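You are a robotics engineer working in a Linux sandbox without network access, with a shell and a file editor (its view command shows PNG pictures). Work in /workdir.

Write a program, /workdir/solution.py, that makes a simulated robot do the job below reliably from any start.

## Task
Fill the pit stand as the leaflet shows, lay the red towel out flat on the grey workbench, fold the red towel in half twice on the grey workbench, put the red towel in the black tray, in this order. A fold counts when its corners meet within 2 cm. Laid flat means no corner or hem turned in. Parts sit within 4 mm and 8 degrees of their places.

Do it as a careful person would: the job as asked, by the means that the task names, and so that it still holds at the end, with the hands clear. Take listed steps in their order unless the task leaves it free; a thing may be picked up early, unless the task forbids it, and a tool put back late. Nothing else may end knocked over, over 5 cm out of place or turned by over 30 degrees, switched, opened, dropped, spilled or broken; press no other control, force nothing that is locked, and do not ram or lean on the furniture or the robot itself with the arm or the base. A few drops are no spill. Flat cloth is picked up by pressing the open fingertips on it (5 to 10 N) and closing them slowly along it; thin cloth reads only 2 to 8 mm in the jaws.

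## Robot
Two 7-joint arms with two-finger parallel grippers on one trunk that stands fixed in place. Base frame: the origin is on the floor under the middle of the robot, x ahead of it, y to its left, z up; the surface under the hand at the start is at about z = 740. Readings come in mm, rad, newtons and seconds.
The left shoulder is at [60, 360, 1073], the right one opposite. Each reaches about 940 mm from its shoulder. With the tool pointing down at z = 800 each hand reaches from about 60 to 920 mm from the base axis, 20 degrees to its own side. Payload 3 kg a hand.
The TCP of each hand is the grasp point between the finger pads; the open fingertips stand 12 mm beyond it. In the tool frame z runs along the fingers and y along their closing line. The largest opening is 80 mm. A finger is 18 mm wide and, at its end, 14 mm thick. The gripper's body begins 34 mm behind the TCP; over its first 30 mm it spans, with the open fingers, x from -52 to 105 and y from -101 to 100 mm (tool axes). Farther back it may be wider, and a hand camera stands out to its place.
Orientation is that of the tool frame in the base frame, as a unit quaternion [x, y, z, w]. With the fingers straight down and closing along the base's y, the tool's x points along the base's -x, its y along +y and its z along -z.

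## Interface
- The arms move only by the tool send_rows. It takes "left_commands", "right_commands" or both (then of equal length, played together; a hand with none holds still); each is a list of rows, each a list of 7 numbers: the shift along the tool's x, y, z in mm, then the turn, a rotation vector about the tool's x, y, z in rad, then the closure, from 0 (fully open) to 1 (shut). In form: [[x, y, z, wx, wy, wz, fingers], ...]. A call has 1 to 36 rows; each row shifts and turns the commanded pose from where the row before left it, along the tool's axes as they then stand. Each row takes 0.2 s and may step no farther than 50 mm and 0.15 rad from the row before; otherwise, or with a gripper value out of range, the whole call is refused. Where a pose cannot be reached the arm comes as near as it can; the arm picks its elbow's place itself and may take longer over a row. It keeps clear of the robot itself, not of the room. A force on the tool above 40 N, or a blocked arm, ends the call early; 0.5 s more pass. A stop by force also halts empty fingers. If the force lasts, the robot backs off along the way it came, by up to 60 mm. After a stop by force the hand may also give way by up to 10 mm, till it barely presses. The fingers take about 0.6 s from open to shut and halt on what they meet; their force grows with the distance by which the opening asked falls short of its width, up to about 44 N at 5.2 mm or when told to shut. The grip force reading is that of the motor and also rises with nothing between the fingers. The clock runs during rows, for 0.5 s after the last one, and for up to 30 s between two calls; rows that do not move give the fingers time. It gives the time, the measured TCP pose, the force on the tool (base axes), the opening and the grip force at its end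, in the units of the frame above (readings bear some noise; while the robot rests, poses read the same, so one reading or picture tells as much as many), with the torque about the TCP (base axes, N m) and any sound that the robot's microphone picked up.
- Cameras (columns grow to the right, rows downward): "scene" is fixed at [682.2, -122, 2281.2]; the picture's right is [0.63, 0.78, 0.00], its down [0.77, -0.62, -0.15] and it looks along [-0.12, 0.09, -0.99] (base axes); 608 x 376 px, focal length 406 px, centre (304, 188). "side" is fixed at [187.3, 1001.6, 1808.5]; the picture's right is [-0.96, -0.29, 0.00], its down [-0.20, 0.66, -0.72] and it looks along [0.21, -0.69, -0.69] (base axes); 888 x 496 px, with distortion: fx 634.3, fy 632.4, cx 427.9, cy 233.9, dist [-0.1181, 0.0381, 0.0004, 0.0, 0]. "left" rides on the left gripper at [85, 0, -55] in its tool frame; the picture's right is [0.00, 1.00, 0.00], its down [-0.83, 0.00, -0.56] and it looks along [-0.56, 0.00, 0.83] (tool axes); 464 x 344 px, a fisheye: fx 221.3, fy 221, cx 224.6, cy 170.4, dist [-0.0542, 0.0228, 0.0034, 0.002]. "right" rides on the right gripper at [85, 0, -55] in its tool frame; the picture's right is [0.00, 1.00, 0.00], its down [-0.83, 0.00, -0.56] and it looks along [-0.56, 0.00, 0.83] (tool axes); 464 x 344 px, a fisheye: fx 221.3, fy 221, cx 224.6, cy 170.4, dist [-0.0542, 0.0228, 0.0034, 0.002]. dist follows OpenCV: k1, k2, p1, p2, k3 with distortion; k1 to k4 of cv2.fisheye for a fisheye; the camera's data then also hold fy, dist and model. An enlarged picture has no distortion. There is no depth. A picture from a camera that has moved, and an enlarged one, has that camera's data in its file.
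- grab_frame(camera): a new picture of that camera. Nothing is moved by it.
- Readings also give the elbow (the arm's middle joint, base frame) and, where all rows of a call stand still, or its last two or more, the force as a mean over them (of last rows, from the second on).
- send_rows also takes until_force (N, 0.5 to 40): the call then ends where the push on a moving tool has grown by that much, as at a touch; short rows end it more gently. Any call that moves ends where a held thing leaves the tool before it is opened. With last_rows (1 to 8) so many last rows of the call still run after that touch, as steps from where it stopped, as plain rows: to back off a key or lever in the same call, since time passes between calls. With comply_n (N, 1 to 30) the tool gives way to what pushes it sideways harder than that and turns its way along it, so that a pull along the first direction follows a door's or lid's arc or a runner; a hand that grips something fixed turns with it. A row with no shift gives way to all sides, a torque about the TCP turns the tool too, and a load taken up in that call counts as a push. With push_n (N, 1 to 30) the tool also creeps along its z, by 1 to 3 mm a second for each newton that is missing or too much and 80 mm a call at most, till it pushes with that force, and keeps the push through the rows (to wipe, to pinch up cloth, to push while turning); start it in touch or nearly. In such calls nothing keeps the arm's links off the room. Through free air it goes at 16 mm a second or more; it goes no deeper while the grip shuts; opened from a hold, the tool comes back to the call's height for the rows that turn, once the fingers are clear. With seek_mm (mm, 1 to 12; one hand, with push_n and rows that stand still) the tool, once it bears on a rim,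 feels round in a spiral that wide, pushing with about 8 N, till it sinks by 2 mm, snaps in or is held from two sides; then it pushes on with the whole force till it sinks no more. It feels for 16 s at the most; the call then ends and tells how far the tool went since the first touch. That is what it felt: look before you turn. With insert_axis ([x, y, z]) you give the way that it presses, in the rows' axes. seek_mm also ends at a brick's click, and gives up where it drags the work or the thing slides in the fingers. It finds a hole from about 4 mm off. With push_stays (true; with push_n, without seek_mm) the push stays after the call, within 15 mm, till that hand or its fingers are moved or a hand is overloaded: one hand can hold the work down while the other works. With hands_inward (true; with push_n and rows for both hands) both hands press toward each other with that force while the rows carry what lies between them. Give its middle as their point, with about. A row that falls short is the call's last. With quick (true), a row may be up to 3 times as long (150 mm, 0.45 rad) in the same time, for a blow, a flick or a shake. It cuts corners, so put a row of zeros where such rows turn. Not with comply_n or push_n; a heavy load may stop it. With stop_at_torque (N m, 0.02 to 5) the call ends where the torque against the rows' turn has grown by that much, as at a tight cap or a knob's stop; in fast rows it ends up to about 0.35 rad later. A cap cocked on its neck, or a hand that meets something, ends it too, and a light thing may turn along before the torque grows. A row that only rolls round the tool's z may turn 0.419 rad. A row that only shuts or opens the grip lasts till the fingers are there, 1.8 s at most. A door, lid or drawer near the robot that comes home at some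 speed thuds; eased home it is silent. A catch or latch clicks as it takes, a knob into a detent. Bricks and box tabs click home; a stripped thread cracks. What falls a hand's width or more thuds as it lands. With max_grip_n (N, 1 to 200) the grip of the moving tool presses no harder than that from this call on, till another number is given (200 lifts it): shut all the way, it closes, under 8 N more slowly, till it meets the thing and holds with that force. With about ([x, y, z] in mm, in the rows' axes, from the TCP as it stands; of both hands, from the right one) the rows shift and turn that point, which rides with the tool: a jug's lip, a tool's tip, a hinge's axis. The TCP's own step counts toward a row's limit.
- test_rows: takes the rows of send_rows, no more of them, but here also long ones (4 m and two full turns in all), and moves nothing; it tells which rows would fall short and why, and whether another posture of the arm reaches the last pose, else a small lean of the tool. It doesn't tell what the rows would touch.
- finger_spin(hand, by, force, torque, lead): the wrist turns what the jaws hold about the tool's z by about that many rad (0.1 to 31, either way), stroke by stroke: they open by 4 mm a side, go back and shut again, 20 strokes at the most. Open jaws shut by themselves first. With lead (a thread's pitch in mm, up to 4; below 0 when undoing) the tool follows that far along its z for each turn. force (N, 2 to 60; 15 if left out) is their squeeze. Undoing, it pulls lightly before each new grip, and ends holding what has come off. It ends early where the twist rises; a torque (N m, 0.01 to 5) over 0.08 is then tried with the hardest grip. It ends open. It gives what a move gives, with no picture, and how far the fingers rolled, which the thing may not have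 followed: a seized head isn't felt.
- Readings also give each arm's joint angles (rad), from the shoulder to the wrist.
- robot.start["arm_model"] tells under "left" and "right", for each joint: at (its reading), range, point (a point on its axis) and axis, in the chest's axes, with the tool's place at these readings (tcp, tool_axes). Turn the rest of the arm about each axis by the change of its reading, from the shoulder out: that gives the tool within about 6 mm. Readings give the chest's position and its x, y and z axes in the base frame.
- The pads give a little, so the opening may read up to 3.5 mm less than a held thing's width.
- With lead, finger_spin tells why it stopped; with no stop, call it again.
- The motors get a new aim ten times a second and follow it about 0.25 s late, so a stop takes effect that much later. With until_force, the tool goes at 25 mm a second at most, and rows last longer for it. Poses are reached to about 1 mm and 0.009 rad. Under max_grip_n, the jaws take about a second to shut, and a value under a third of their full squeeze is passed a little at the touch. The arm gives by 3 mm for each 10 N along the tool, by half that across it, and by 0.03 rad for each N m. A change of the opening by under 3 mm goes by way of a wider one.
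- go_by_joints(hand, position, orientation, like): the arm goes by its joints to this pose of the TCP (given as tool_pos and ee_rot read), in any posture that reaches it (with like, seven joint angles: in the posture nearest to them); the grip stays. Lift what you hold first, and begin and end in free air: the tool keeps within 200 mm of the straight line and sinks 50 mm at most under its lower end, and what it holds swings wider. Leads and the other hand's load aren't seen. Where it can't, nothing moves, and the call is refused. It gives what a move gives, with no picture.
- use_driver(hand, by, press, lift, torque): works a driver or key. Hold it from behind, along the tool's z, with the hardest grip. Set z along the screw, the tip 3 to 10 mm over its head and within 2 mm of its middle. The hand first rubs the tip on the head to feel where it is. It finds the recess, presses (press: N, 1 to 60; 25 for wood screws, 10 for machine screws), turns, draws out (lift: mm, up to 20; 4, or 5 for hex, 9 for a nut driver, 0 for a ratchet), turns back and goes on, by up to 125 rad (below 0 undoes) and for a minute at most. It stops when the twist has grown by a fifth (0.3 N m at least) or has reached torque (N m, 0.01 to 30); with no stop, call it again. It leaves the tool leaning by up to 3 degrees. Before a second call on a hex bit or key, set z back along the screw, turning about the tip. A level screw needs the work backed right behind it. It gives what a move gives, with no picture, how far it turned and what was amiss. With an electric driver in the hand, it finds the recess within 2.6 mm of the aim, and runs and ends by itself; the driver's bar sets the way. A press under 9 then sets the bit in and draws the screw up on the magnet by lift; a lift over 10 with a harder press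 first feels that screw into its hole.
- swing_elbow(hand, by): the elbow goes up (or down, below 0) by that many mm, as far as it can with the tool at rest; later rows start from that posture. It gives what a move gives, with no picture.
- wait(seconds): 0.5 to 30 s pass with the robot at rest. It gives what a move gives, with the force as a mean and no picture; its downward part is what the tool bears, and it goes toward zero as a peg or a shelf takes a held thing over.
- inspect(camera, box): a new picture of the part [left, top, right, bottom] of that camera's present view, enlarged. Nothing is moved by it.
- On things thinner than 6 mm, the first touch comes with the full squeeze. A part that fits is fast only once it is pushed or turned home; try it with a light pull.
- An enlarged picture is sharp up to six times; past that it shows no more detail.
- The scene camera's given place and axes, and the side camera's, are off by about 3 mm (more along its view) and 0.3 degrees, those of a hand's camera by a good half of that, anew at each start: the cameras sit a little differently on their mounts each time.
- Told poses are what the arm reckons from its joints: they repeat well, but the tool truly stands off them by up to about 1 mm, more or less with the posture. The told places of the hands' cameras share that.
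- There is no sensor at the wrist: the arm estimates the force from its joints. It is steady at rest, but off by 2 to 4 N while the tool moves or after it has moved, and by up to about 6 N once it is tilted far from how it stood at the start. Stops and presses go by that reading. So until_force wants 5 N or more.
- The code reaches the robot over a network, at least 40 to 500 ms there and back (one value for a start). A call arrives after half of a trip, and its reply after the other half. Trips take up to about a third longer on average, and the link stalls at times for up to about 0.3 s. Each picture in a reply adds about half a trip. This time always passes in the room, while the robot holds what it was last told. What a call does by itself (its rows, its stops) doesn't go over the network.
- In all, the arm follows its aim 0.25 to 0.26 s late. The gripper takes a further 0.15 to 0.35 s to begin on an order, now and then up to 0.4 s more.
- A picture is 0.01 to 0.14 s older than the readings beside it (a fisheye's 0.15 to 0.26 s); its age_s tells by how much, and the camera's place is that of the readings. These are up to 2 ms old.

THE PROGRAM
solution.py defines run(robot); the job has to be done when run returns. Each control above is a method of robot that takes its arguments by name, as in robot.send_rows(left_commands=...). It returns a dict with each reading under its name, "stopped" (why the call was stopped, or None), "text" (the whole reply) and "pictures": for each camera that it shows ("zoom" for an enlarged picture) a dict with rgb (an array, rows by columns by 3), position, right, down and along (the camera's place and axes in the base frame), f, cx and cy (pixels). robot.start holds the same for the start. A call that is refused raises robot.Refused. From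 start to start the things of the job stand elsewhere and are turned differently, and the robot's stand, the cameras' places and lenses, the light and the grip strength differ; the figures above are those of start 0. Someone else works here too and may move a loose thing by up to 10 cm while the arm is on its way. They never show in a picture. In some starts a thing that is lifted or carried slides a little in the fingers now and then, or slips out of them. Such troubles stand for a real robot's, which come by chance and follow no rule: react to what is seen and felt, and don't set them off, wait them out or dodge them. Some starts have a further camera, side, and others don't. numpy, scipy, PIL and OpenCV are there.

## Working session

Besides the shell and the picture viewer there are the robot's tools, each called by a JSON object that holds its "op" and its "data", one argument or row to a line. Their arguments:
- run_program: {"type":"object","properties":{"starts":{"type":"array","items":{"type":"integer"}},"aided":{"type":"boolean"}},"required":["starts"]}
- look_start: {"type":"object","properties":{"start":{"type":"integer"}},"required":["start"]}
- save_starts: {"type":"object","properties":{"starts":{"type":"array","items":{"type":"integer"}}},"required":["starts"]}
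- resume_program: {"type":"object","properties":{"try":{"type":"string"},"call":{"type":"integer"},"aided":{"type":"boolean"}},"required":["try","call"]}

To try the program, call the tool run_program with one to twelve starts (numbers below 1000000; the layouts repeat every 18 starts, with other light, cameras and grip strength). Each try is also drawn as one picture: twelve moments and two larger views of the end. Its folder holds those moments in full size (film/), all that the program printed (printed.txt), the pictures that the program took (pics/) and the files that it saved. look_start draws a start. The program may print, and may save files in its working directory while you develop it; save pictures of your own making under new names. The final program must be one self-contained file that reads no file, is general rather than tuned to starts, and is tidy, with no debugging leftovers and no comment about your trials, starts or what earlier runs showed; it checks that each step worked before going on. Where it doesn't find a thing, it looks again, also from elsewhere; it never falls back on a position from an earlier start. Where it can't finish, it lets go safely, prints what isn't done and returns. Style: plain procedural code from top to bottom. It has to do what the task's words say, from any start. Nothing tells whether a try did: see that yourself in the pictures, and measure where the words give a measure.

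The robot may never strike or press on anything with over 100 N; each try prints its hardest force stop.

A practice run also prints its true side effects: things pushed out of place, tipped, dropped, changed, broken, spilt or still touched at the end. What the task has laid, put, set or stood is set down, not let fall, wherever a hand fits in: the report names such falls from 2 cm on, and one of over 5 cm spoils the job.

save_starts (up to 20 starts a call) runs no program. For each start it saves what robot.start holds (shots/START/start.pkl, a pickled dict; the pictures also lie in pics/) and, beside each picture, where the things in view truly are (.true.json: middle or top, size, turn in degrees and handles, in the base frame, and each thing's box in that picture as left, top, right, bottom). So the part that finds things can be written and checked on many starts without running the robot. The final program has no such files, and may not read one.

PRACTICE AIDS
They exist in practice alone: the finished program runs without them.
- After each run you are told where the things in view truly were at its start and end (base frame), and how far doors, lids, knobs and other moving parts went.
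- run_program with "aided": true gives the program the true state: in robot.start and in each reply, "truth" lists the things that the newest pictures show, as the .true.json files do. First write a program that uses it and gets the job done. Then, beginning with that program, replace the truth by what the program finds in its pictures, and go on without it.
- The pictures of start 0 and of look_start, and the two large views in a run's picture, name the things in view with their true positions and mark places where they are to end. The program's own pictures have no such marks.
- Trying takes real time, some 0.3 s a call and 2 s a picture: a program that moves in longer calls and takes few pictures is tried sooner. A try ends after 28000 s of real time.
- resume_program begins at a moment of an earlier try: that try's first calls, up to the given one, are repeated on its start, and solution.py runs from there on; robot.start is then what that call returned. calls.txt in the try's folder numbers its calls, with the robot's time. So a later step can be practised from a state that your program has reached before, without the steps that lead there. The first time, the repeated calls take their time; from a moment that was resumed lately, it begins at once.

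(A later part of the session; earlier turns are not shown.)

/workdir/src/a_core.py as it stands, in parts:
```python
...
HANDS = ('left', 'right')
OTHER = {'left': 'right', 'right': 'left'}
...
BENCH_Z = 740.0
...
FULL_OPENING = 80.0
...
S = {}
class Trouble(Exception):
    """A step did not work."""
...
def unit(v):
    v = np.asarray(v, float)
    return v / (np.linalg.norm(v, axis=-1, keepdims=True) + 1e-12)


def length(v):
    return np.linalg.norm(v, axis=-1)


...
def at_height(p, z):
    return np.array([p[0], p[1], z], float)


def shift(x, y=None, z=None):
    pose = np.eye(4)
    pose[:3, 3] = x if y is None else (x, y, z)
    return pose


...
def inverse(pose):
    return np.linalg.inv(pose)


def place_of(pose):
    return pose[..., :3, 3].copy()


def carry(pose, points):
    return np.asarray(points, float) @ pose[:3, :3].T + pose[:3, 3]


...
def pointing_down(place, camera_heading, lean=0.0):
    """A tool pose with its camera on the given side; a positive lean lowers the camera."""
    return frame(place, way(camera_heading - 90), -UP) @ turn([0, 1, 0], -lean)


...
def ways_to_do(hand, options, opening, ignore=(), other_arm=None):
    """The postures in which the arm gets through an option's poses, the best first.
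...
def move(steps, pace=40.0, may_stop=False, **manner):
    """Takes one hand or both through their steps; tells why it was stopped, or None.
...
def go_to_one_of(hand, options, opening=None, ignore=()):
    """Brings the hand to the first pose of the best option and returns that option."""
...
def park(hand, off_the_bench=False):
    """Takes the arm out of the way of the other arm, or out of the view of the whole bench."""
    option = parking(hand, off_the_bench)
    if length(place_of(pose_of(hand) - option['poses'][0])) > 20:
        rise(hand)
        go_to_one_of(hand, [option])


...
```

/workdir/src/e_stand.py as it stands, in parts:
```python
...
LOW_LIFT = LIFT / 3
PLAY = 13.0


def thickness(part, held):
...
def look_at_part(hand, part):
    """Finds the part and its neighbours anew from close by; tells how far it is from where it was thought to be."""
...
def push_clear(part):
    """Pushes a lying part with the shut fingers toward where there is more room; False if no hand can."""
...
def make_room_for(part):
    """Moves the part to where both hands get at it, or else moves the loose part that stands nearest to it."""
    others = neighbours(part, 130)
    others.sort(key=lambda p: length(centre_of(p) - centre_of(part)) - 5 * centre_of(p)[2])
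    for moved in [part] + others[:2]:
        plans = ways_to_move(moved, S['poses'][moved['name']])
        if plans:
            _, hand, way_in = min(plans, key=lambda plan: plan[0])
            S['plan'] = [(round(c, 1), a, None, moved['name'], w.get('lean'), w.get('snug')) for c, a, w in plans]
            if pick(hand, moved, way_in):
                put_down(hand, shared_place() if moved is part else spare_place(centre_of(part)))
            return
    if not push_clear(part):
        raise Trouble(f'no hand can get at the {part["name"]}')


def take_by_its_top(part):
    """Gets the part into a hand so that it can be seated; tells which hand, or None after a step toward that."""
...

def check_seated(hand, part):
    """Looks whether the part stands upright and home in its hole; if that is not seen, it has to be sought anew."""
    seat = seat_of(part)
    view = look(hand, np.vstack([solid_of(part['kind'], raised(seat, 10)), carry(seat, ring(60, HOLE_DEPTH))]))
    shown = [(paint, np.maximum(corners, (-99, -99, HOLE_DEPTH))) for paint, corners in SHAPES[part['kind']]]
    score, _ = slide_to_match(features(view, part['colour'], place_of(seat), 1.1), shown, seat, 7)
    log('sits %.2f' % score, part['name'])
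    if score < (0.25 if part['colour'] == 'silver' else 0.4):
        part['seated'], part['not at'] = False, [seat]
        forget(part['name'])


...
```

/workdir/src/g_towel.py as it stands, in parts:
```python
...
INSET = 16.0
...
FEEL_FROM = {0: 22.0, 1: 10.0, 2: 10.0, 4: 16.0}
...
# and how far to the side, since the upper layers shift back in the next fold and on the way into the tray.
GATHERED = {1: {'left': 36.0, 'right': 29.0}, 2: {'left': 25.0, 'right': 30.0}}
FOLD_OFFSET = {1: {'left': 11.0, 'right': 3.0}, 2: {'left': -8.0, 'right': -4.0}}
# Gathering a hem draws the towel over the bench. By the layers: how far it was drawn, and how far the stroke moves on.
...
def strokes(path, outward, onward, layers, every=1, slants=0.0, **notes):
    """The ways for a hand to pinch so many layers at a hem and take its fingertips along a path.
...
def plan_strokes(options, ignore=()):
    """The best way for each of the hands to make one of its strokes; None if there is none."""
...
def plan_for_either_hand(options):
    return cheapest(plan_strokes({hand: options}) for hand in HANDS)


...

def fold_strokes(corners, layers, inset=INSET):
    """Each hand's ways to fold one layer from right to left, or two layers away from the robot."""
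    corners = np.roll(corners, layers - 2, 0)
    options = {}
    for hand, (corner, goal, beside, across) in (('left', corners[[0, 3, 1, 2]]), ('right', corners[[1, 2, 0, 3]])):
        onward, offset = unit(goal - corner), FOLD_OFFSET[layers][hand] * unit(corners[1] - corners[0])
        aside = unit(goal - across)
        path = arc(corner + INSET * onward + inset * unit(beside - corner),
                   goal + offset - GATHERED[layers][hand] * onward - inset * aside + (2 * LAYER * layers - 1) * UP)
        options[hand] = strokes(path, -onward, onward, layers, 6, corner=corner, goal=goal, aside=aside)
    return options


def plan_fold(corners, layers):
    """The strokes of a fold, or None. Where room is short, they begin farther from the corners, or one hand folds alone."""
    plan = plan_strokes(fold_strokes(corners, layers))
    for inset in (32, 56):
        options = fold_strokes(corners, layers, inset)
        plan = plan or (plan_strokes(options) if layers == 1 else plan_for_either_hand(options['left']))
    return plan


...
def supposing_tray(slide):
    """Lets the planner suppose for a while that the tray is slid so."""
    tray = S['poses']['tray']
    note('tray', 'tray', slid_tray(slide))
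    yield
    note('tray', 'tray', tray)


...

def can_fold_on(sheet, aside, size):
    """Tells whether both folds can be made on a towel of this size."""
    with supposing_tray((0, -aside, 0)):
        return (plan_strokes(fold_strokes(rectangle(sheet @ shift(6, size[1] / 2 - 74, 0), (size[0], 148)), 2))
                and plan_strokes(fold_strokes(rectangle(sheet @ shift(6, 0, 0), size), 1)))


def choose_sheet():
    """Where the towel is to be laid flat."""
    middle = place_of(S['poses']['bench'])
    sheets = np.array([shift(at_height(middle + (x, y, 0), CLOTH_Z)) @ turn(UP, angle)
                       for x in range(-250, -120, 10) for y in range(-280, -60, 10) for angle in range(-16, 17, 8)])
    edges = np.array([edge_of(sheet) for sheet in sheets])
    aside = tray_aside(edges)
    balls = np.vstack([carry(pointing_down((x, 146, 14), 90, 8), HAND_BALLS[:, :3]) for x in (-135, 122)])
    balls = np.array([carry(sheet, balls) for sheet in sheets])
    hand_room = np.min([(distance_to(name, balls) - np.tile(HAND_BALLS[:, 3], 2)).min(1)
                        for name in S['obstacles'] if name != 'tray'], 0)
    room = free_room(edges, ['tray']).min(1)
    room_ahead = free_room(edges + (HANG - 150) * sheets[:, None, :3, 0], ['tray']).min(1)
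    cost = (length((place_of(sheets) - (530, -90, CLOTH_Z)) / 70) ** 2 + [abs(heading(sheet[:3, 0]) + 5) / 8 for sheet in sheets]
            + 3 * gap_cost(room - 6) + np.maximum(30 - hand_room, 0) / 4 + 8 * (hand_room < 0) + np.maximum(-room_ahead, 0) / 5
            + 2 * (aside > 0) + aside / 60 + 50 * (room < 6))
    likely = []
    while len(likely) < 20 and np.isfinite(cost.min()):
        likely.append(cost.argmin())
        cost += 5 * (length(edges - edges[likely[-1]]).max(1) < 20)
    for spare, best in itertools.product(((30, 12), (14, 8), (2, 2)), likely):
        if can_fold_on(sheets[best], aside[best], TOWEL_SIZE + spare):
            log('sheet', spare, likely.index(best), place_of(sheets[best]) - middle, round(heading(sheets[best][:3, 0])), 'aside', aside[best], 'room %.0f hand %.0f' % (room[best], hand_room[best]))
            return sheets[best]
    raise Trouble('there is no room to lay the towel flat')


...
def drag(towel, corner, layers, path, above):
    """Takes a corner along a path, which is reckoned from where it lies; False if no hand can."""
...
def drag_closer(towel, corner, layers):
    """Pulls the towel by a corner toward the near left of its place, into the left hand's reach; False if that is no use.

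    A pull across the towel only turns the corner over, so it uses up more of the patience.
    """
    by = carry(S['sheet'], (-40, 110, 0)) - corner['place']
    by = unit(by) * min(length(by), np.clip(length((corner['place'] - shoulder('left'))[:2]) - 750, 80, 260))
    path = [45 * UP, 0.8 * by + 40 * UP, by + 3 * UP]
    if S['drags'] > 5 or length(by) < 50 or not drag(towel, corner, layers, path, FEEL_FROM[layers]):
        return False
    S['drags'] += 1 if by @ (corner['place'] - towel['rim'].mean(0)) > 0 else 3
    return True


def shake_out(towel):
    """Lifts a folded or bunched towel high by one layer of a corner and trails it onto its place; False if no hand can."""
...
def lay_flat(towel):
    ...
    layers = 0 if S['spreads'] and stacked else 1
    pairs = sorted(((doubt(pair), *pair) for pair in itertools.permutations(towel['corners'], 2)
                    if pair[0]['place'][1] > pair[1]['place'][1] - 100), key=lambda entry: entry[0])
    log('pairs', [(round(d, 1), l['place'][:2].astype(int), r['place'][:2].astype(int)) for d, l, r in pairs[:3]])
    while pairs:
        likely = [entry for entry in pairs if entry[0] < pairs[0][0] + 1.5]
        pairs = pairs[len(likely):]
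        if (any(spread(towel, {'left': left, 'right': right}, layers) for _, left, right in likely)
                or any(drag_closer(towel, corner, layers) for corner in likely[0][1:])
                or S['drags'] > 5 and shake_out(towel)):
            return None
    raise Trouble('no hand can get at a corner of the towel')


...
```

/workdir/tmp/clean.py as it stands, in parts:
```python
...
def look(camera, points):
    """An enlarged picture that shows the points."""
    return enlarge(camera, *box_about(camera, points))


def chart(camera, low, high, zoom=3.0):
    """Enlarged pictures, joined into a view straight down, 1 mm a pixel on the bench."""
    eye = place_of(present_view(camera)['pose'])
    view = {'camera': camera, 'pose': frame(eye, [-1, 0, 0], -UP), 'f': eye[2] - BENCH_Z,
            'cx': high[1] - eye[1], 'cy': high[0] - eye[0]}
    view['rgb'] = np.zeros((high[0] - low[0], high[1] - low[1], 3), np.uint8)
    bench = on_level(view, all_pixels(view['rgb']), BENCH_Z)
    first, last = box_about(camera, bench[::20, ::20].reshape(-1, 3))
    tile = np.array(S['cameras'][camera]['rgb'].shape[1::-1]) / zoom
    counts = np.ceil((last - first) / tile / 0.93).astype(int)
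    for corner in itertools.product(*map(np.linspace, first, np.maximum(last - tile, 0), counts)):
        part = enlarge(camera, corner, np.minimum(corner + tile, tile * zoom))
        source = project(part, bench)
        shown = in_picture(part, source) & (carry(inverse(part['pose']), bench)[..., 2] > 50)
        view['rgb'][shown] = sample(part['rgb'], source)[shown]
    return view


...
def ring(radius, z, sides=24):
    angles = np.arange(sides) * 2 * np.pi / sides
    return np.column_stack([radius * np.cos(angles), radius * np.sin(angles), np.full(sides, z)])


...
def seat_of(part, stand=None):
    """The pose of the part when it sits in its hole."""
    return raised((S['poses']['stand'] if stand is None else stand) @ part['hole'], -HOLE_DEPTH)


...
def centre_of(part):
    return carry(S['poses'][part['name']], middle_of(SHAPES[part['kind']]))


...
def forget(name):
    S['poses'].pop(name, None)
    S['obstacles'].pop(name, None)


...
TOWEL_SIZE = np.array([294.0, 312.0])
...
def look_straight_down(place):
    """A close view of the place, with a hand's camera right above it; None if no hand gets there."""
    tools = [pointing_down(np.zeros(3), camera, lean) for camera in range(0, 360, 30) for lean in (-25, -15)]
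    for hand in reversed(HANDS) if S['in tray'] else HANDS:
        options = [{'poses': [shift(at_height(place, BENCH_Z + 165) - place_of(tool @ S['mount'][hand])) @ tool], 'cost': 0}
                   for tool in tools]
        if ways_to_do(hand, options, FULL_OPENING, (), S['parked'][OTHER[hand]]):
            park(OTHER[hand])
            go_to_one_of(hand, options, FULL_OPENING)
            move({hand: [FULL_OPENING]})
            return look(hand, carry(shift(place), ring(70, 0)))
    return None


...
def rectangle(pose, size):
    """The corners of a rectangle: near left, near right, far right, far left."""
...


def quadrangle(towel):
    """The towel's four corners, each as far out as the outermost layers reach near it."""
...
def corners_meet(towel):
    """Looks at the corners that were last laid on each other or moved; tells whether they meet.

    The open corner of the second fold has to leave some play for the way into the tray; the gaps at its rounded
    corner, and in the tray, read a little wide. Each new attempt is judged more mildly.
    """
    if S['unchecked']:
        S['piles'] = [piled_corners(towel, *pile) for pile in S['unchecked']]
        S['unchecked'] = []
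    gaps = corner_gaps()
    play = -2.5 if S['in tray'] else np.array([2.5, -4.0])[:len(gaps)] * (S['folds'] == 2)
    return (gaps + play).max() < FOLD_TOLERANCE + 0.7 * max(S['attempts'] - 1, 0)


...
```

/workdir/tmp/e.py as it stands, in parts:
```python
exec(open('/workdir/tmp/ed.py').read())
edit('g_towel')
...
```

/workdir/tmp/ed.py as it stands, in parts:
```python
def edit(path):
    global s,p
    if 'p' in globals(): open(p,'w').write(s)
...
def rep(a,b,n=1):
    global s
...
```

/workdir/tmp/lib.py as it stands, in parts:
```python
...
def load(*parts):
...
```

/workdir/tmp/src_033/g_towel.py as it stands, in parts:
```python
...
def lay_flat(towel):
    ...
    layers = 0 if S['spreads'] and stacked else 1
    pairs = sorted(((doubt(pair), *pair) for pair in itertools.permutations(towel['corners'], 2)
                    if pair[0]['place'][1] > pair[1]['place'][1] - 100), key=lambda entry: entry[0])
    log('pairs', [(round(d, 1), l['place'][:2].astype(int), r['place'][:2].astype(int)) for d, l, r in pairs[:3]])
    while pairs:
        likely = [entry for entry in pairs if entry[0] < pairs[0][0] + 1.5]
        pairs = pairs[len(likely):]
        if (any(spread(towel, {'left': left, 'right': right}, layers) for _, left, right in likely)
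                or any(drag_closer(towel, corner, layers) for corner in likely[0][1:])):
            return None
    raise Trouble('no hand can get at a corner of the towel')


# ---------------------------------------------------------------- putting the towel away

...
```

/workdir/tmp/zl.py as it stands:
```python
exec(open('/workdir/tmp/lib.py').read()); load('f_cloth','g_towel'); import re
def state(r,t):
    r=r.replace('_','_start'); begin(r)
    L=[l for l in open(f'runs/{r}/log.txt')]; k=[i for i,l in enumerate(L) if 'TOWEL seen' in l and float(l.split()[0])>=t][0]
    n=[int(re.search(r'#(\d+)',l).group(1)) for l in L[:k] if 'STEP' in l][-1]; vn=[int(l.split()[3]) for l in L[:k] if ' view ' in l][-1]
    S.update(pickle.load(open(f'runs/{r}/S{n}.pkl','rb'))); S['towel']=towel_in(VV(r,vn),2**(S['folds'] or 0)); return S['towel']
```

```bash
cd /workdir && export OMP_NUM_THREADS=1; cat > tmp/z8.py <<'E'
exec(open('/workdir/tmp/zl.py').read())
R={1:[],2:[]}
for f in sorted(glob.glob('runs/0[34][90]_*/S*.pkl')):
    if '030' in f: continue
    s=pickle.load(open(f,'rb'))
    if s.get('folds') in (1,2) and s.get('towel') and s['sheet'] is not None and s['unchecked'] and not s['in tray']:
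        q=carry(inverse(s['sheet']),quadrangle(s['towel']))[:,:2].ravel(); R[s['folds']].append([s['flat size'][0],*q])
for k in R:
    a=np.array(R[k])
    for m in (a[:,0]<310,a[:,0]>=310): print(k,m.sum(),np.median(a[m],0).round(),a[m].std(0).round())
E
time python3 tmp/z8.py
```

```text
1 35 [ 299. -139.  157. -140. -155.  149. -158.  152.  158.] [ 2.  7.  5.  8.  6.  9. 10.  7. 10.]
1 13 [ 319. -144.  146. -141. -145.  168. -146.  169.  147.] [ 2.  9.  5.  7.  5.  6.  8. 10.  8.]
2 33 [ 299. -140.  148. -136.   -5.  160.    3.  155.  155.] [ 2.  7.  5.  6.  5.  7. 12.  8. 12.]
2 13 [ 319. -145.  137. -140.   -6.  174.   -2.  171.  140.] [ 2. 10.  5.  6.  5.  6.  9. 10.  9.]
real	0m2.088s
user	0m0.547s
sys	0m1.130s
```

```bash
cd /workdir && export OMP_NUM_THREADS=1; python3 - <<'E'
exec(open('/workdir/tmp/ed.py').read())
edit('g_towel')
rep("{1: {'left': 36.0, 'right': 29.0}","{1: {'left': 37.0, 'right': 30.0}")
rep("{1: {'left': 11.0, 'right': 3.0}, 2: {'left': -8.0, 'right': -4.0}}","{1: {'left': 13.0, 'right': 3.0}, 2: {'left': -5.0, 'right': -1.0}}")
rep("def fold_strokes(corners, layers, inset=INSET):","def fold_strokes(corners, layers, inset=INSET, slanted=HANDS):")
rep("options[hand] = strokes(path, -onward, onward, layers, 6, corner=corner, goal=goal, aside=aside)",
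    "options[hand] = strokes(path, -onward, onward, layers if hand in slanted else 1, 6, corner=corner, goal=goal, aside=aside)")
rep('''    """The strokes of a fold, or None. Where room is short, they begin farther from the corners, or one hand folds alone."""
    plan = plan_strokes(fold_strokes(corners, layers))
    for inset in (32, 56):
        options = fold_strokes(corners, layers, inset)
        plan = plan or (plan_strokes(options) if layers == 1 else plan_for_either_hand(options['left']))
''','''    """The strokes of a fold, or None. Where room is short, they begin elsewhere on the hem and the right hand slants less."""
    plan = plan_strokes(fold_strokes(corners, layers))
    for inset in (32, 56) if layers == 1 else (INSET, 10, 22):
        plan = plan or plan_strokes(fold_strokes(corners, layers, inset, ['left']))
''')
rep('''def can_fold_on(sheet, aside, size):
    """Tells whether both folds can be made on a towel of this size."""
    with supposing_tray((0, -aside, 0)):
        return (plan_strokes(fold_strokes(rectangle(sheet @ shift(6, size[1] / 2 - 74, 0), (size[0], 148)), 2))
                and plan_strokes(fold_strokes(rectangle(sheet @ shift(6, 0, 0), size), 1)))
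''','''def can_fold_on(sheet, aside, spare):
    """Tells whether both folds can be made with so much to spare along and across the towel."""
    size = TOWEL_SIZE + spare
    halves = [rectangle(sheet @ shift(8, 70 + side * spare[1] / 2, 0), (size[0], 150)) for side in (-1, 1)]
    with supposing_tray((0, -aside, 0)):
        return (all(plan_strokes(fold_strokes(half, 2)) for half in halves)
                and plan_strokes(fold_strokes(rectangle(sheet @ shift(8, 0, 0), size), 1)))
''')
rep("((30, 12), (14, 8), (2, 2)), likely","((30, 14), (16, 10), (4, 4), (-10, 0)), likely")
rep("aside[best], TOWEL_SIZE + spare)","aside[best], spare)")
rep('''False if that is no use.

    A pull across the towel only turns the corner over, so it uses up more of the patience.
    """
''','''False if that is no use."""
''')
rep('''    if S['drags'] > 5 or length(by) < 50 or not drag(towel, corner, layers, path, FEEL_FROM[layers]):
        return False
    S['drags'] += 1 if by @ (corner['place'] - towel['rim'].mean(0)) > 0 else 3
''','''    useful = S['drags'] < 4 and length(by) > 50 and by @ (corner['place'] - towel['rim'].mean(0)) > 0
    if not (useful and drag(towel, corner, layers, path, FEEL_FROM[layers])):
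        return False
    S['drags'] += 1
''')
rep('''                or any(drag_closer(towel, corner, layers) for corner in likely[0][1:])
                or S['drags'] > 5 and shake_out(towel)):
            return None
    raise Trouble('no hand can get at a corner of the towel')
''','''                or any(drag_closer(towel, corner, layers) for corner in likely[0][1:])):
            return None
    if not shake_out(towel):
        raise Trouble('no hand can get at a corner of the towel')
    return None
''')
edit('f_cloth')
rep("np.array([2.5, -4.0])[:len(gaps)] * (S['folds'] == 2)","np.array([2.5, -7.0]) * (S['folds'] == 2)")
rep('''    tools = [pointing_down(np.zeros(3), camera, lean) for camera in range(0, 360, 30) for lean in (-25, -15)]
    for hand in reversed(HANDS) if S['in tray'] else HANDS:
        options = [{'poses': [shift(at_height(place, BENCH_Z + 165) - place_of(tool @ S['mount'][hand])) @ tool], 'cost': 0}
                   for tool in tools]
        if ways_to_do(hand, options, FULL_OPENING, (), S['parked'][OTHER[hand]]):
            park(OTHER[hand])
            go_to_one_of(hand, options, FULL_OPENING)
            move({hand: [FULL_OPENING]})
            return look(hand, carry(shift(place), ring(70, 0)))
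    return None
''','''    hand = bring_camera_over(place, 165, HANDS[::-1] if S['in tray'] else HANDS)
    return hand and look(hand, carry(shift(place), ring(70, 0)))
''')
edit('b_cam')
rep('''def chart(camera''','''def bring_camera_over(place, height, hands=HANDS):
    """Brings the camera of the first hand that gets there right above the place; tells which hand, or None."""
    tools = [pointing_down(np.zeros(3), camera, lean) for camera in range(0, 360, 30) for lean in (-25, -15)]
    for hand in hands:
        options = [{'poses': [shift(at_height(place, BENCH_Z + height) - place_of(tool @ S['mount'][hand])) @ tool], 'cost': 0}
                   for tool in tools]
        if ways_to_do(hand, options, FULL_OPENING, (), S['parked'][OTHER[hand]]):
            park(OTHER[hand])
            go_to_one_of(hand, options, FULL_OPENING)
            move({hand: [FULL_OPENING]})
            return hand
    return None


def chart(camera''')
edit('e_stand')
rep('''    if not push_clear(part):
''','''    if not push_clear(part):
        hand = bring_camera_over(centre_of(part), OVER_PARTS)
        if hand:
            look_at_part(hand, part)
''')
rep("PLAY = 13.0\n","PLAY = 13.0\nOVER_PARTS = 240.0\n")
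rep('''def check_seated(hand, part):
    """Looks whether the part stands upright and home in its hole; if that is not seen, it has to be sought anew."""
''','''def seen_seated(hand, part):
    """Tells whether the hand's camera sees the part upright and home in its hole."""
''')
rep('''    if score < (0.25 if part['colour'] == 'silver' else 0.4):
        part['seated'], part['not at'] = False, [seat]
        forget(part['name'])
''','''    return score > (0.25 if part['colour'] == 'silver' else 0.4)


def check_seated(hand, part):
    """Looks whether the part sits, if need be also from right above; if that is not seen, it has to be sought anew."""
    if seen_seated(hand, part):
        return
    seat = seat_of(part)
    for farther_out in (10, 50):
        place = place_of(seat) + farther_out * unit(place_of(seat - S['poses']['stand']))
        if bring_camera_over(place, OVER_PARTS, [hand]) and seen_seated(hand, part):
            return
    part['seated'], part['not at'] = False, [seat]
    forget(part['name'])
''')
edit(None)
E
sed -n '/^def call/,$p' src/a_core.py
cat > tmp/z9.py <<'E'
exec(open('/workdir/tmp/zl.py').read()); log=lambda *a:print('   ',*a)
for r in sys.argv[1:]:
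    tw=state(r,0); t=time.time(); print(r); choose_sheet(); print('    %.0f s'%(time.time()-t))
E
python3 tmp/z9.py 040_159 040_161 039_139 039_145 > tmp/o1 & python3 tmp/z9.py 039_141 039_143 040_151 040_154; wait; cat tmp/o1
```

```text
def call(control, **arguments):
    """Uses one of the robot's controls and keeps its readings."""
    try:
        reply = getattr(S['robot'], control)(**arguments)
    except S['robot'].Refused as refusal:
        raise Trouble(f'{control} was refused: {refusal}')
    S['now'].update(reply)
    return reply


def move(steps, pace=40.0, may_stop=False, **manner):
    """Takes one hand or both through their steps; tells why it was stopped, or None.

    A step is a pose to go to in a straight line, or an opening to take for one row.
    The pace is in mm a row.
    """
    rows = {h: [] for h in steps}
    last = {h: pose_of(h) for h in steps}
    for goals in zip(*steps.values()):
        count = 1
        for hand, goal in zip(steps, goals):
            if np.ndim(goal):
                count = max(count, int(np.ceil(max(length(place_of(goal - last[hand])) / pace,
                                                   angle_between(last[hand], goal) / 8.0))))
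        for hand, goal in zip(steps, goals):
            if not np.ndim(goal):
                S['opening'][hand], goal = float(np.clip(goal, 0, FULL_OPENING)), last[hand]
            for pose in blend(last[hand], goal, np.arange(1, count + 1) / count):
                change = inverse(last[hand]) @ pose
                rows[hand].append([*change[:3, 3].tolist(), *Rotation.from_matrix(change[:3, :3]).as_rotvec().tolist(),
                                   1 - S['opening'][hand] / FULL_OPENING])
                last[hand] = pose
    for begin in range(0, max(map(len, rows.values())), 36):
        stopped = call('send_rows', **{h + '_commands': r[begin:begin + 36] for h, r in rows.items()},
                       **manner)['stopped']
        if stopped and not may_stop:
            raise Trouble(stopped)
        if stopped:
            return stopped
    return None


def joint_way_gap(hand, *stations):
    """The least gap on the way through the postures; where the hand sags, the way counts as blocked."""
    joints = np.concatenate([np.linspace(a, b, 25) for a, b in zip(stations, stations[1:])])
    balls = ball_places(hand, joints[2:-2], width_of(hand))
    lowest = (balls[:, FIRST_HAND_BALL:, 2] - RADII[FIRST_HAND_BALL:]).min(1)
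    sag = lowest.min() - min(lowest[0] - 20, lowest[-1] - 20, BENCH_Z + 100)
    return min(room_gap(balls).min(), arms_gap(balls, balls_now(OTHER[hand])).min(), sag)


def go_by_joints(hand, goal):
    """Turns the joints straight to the posture; a way that is long, bulges or is refused is taken in halves."""
    postures = np.linspace(joints_of(hand), goal, 3)
    poses, stride = tool_poses(hand, postures), np.abs(goal - postures[0]).max()
    if stride < 3 and length(place_of(poses[1] - (poses[0] + poses[2]) / 2)) < 120:
        try:
            stopped = call('go_by_joints', hand=hand, position=poses[2, :3, 3].tolist(), like=goal.tolist(),
                           orientation=Rotation.from_matrix(poses[2, :3, :3]).as_quat().tolist())['stopped']
        except Trouble:
            if stride < 0.8:
                raise
        else:
            if stopped:
                raise Trouble(stopped)
            return
    go_by_joints(hand, postures[1])
    if np.abs(joints_of(hand) - postures[1]).max() > stride / 3:
        raise Trouble(f'the {hand} arm does not take the posture asked of it')
    go_by_joints(hand, goal)


def go_through(hand, postures):
    for before, joints in zip([joints_of(hand), *postures], postures):
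        if np.abs(joints - before).max() > 0.01:
            go_by_joints(hand, joints)


def sidestep(hand, joints):
    """The posture itself or, if it is close to the other arm, one with the tool drawn away from that arm."""
    def gap(postures):
        return arms_gap(ball_places(hand, postures, width_of(hand)), balls_now(OTHER[hand]))

    arm, pose = S['arms'][hand], tool_poses(hand, joints[None])[0]
    if gap(joints[None]) > 70:
        return joints
    goals = np.array([shift(140 * way(angle) + up * UP) @ pose for angle in range(0, 360, 30) for up in (0, 70)])
    postures, good = solve_joints(hand, np.tile(joints, (len(goals), 1)), goals, 6)
    postures = postures[good & (postures > arm['low']).all(1) & (postures < arm['high']).all(1)]
    return max(postures, key=lambda p: min(joint_way_gap(hand, joints, p), 15) + gap(p[None]) / 12, default=joints)


def detours(hand, first, last):
    """Ways between two postures: direct, with the tool kept high, with the arm drawn back and, after troubles, by chance."""
    arm, direct = S['arms'][hand], np.linspace(first, last, 5)
    poses = tool_poses(hand, direct)
    ways = [direct[:0]]
    for height in poses[[0, -1], 2, 3].max() + (0, 70):
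        goals = np.array([raised_to(pose, max(pose[2, 3], height)) for pose in poses[1:-1]])
        ways.append(solve_joints(hand, direct[1:-1], goals, 6)[0])
    ways += [direct[2:3] + [SIDE[hand] * aside, -back, 0, -back * straighten, 0, 0, 0]
             for back in (0, .2, .4, .7) for aside in (0, -.3, .3, -.6) for straighten in (0, .7, -.7)]
    ways += [direct[1::2] + S['chance'].normal((0, -.3, 0, -.2, 0, 0, 0), 0.3, (2, 7)) for _ in range(40 * S['troubles'])]
    return [[first, *np.clip(between, arm['low'], arm['high']), last] for between in ways]


def travel(hand, goal):
    """Brings the arm into a posture by a clear way."""
    stations = [joints_of(hand), goal]
    if joint_way_gap(hand, *stations) < 12:
        first, last = (sidestep(hand, joints) for joints in stations)
        detour = max(detours(hand, first, last), key=lambda postures: min(joint_way_gap(hand, *postures), 15))
        if joint_way_gap(hand, *detour) < min(joint_way_gap(hand, first, first) - 2, 0):
            raise Trouble(f'the {hand} arm has no clear way')
        stations[1:1] = detour
    go_through(hand, stations)


def rise(hand, z=HOVER_Z):
    """Lifts the hand straight up, as near to the height as the arm can go without touching anything."""
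    arm, pose, joints = S['arms'][hand], pose_of(hand), joints_of(hand)[None]
    top, before = pose[2, 3], -np.inf
    for height in np.linspace(top, z, 9):
        joints, good = solve_joints(hand, joints, raised_to(pose, height)[None], 3)
        balls = ball_places(hand, joints, width_of(hand))
        gaps = np.append(room_gap(balls[:, :FIRST_HAND_BALL]), arms_gap(balls, balls_now(OTHER[hand])))
        if (not good[0] or (joints < arm['low'] - 0.04).any() or (joints > arm['high'] + 0.04).any()
                or joints[0, 3] > max(FOLDED_ELBOW, joints_of(hand)[3] + 0.01) or (gaps < np.minimum(before - 1, 0)).any()):
            break
        top, before = height, gaps
    if top > pose[2, 3] + 5:
        move({hand: [raised_to(pose, top)]})


def go_to_one_of(hand, options, opening=None, ignore=()):
    """Brings the hand to the first pose of the best option and returns that option."""
    ways = ways_to_do(hand, options, width_of(hand) if opening is None else opening, ignore, balls_now(OTHER[hand]))
    if not ways:
        raise Trouble(f'the {hand} hand cannot reach {place_of(options[0]["poses"][-1]).round()}')
    travel(hand, ways[0]['joints'][0])
    return ways[0]


def parking(hand, off_the_bench=False):
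    right_side = (70, 345, -90) if off_the_bench else (330, 20, -40)
    offset = (130, 330, -60) if hand == 'left' else right_side
    return {'poses': [pointing_down(shoulder(hand) + offset, heading(offset) + 180)], 'cost': 0}


def park(hand, off_the_bench=False):
    """Takes the arm out of the way of the other arm, or out of the view of the whole bench."""
    option = parking(hand, off_the_bench)
    if length(place_of(pose_of(hand) - option['poses'][0])) > 20:
        rise(hand)
        go_to_one_of(hand, [option])


def prepare(robot):
    S.clear()
    S.update(robot=robot, now=dict(robot.start), obstacles={}, load={}, parked={},
             troubles=0, chance=np.random.default_rng(0),
             arms={h: read_arm(robot.start, h) for h in HANDS},
             opening={h: min(robot.start[h + '_width'], FULL_OPENING) for h in HANDS})
    for hand in HANDS:
        set_load(hand)
        joints = ways_to_do(hand, [parking(hand)], FULL_OPENING)[0]['joints']
        S['parked'][hand] = ball_places(hand, joints, FULL_OPENING)


039_141
    sheet (-10, 0) 2 [-200. -120.    5.] 16 aside 190.0 room 26 hand 10
    61 s
039_143
    sheet (30, 14) 4 [-200. -130.    5.] 8 aside 150.0 room 43 hand 31
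    7 s
040_151
    sheet (30, 14) 0 [-220. -120.    5.] 0 aside 190.0 room 43 hand 29
    6 s
040_154
    sheet (30, 14) 0 [-200. -160.    5.] 8 aside 110.0 room 43 hand 24
    5 s
040_159
    sheet (4, 4) 6 [-180. -150.    5.] 8 aside 210.0 room 63 hand 2
    42 s
040_161
    sheet (30, 14) 11 [-180. -110.    5.] 16 aside 140.0 room 46 hand 52
    12 s
039_139
    sheet (30, 14) 0 [-200. -110.    5.] 0 aside 40.0 room 63 hand 38
    6 s
039_145
    sheet (30, 14) 0 [-220.  -70.    5.] 0 aside 10.0 room 42 hand 34
    6 s
```

```bash
cd /workdir && ls && ls src runs | head -80 && cat final && cat mk && wc -l src/*
```

```text
__pycache__
final
mk
pics
runs
shots
solution.py
src
start0
tmp
runs:
002_start10
003_start1
003_start12
003_start15
003_start3
003_start35
004_start3
005_start3
006_start3
007_start3
008_start10
008_start3
008_start5
009_start3
010_start3
011_start3
012_start1
013_start12
013_start15
014_start18
015_start19
015_start20
015_start21
015_start22
015_start23
015_start24
015_start27
015_start28
015_start30
015_start32
015_start33
015_start34
016_start36
017_start36
017_start48
017_start51
018_start36
018_start45
018_start48
018_start51
019_start20
019_start21
019_start23
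019_start27
020_start21
021_start20
021_start21
021_start22
021_start23
021_start27
021_start32
022_start32
023_start32
024_start32
025_start38
025_start39
025_start40
025_start41
025_start50
025_start63
026_start38
027_start39
028_start50
029_start50
029_start54
029_start55
029_start60
029_start61
029_start62
029_start63
029_start64
029_start67
029_start69
029_start71
030_start63
031_start73
031_start74
031_start75
031_start77
#!/usr/bin/env python3
# builds the clean solution.py
import ast,re,sys
s=''.join(open(f'/workdir/src/{p}.py').read() for p in 'a_core b_cam c_fit d_scene e_stand f_cloth g_towel h_run'.split())
s=s.replace(" lean=(side, lean),","")
L=s.split('\n'); drop=set()
for n in ast.walk(ast.parse(s)):
    t=ast.get_source_segment(s,n) if isinstance(n,(ast.Expr,ast.Assign)) and re.match(r"\s*(log\(|tw\(|S\['(score|plan)'\] =)",L[n.lineno-1]) else None
    if t: drop|=set(range(n.lineno-1,n.end_lineno))
s='\n'.join(l for i,l in enumerate(L) if i not in drop)
assert not re.search(r"(?<![.\w])(log|tw|peek|err|open)\(|PAR\b|truth|S\['score|S\['plan",s)
compile(s,'solution','exec'); open(sys.argv[1] if sys.argv[1:] else '/workdir/solution.py','w').write(s); print(s.count('\n'),'lines; longest',max(map(len,s.split('\n'))))
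#!/bin/bash
cd /workdir; : > solution.py; for p in "$@"; do cat src/$p.py >> solution.py; done; python3 -m py_compile solution.py
   518 src/a_core.py
   109 src/b_cam.py
   245 src/c_fit.py
   288 src/d_scene.py
    52 src/dev.py
   628 src/e_stand.py
   203 src/f_cloth.py
   548 src/g_towel.py
    31 src/h_run.py
    18 src/shim.py
   106 src/x0.py
     6 src/x1.py
    22 src/x2.py
     3 src/x3.py
     5 src/x4.py
    11 src/x5.py
    12 src/x6.py
  2805 total
```

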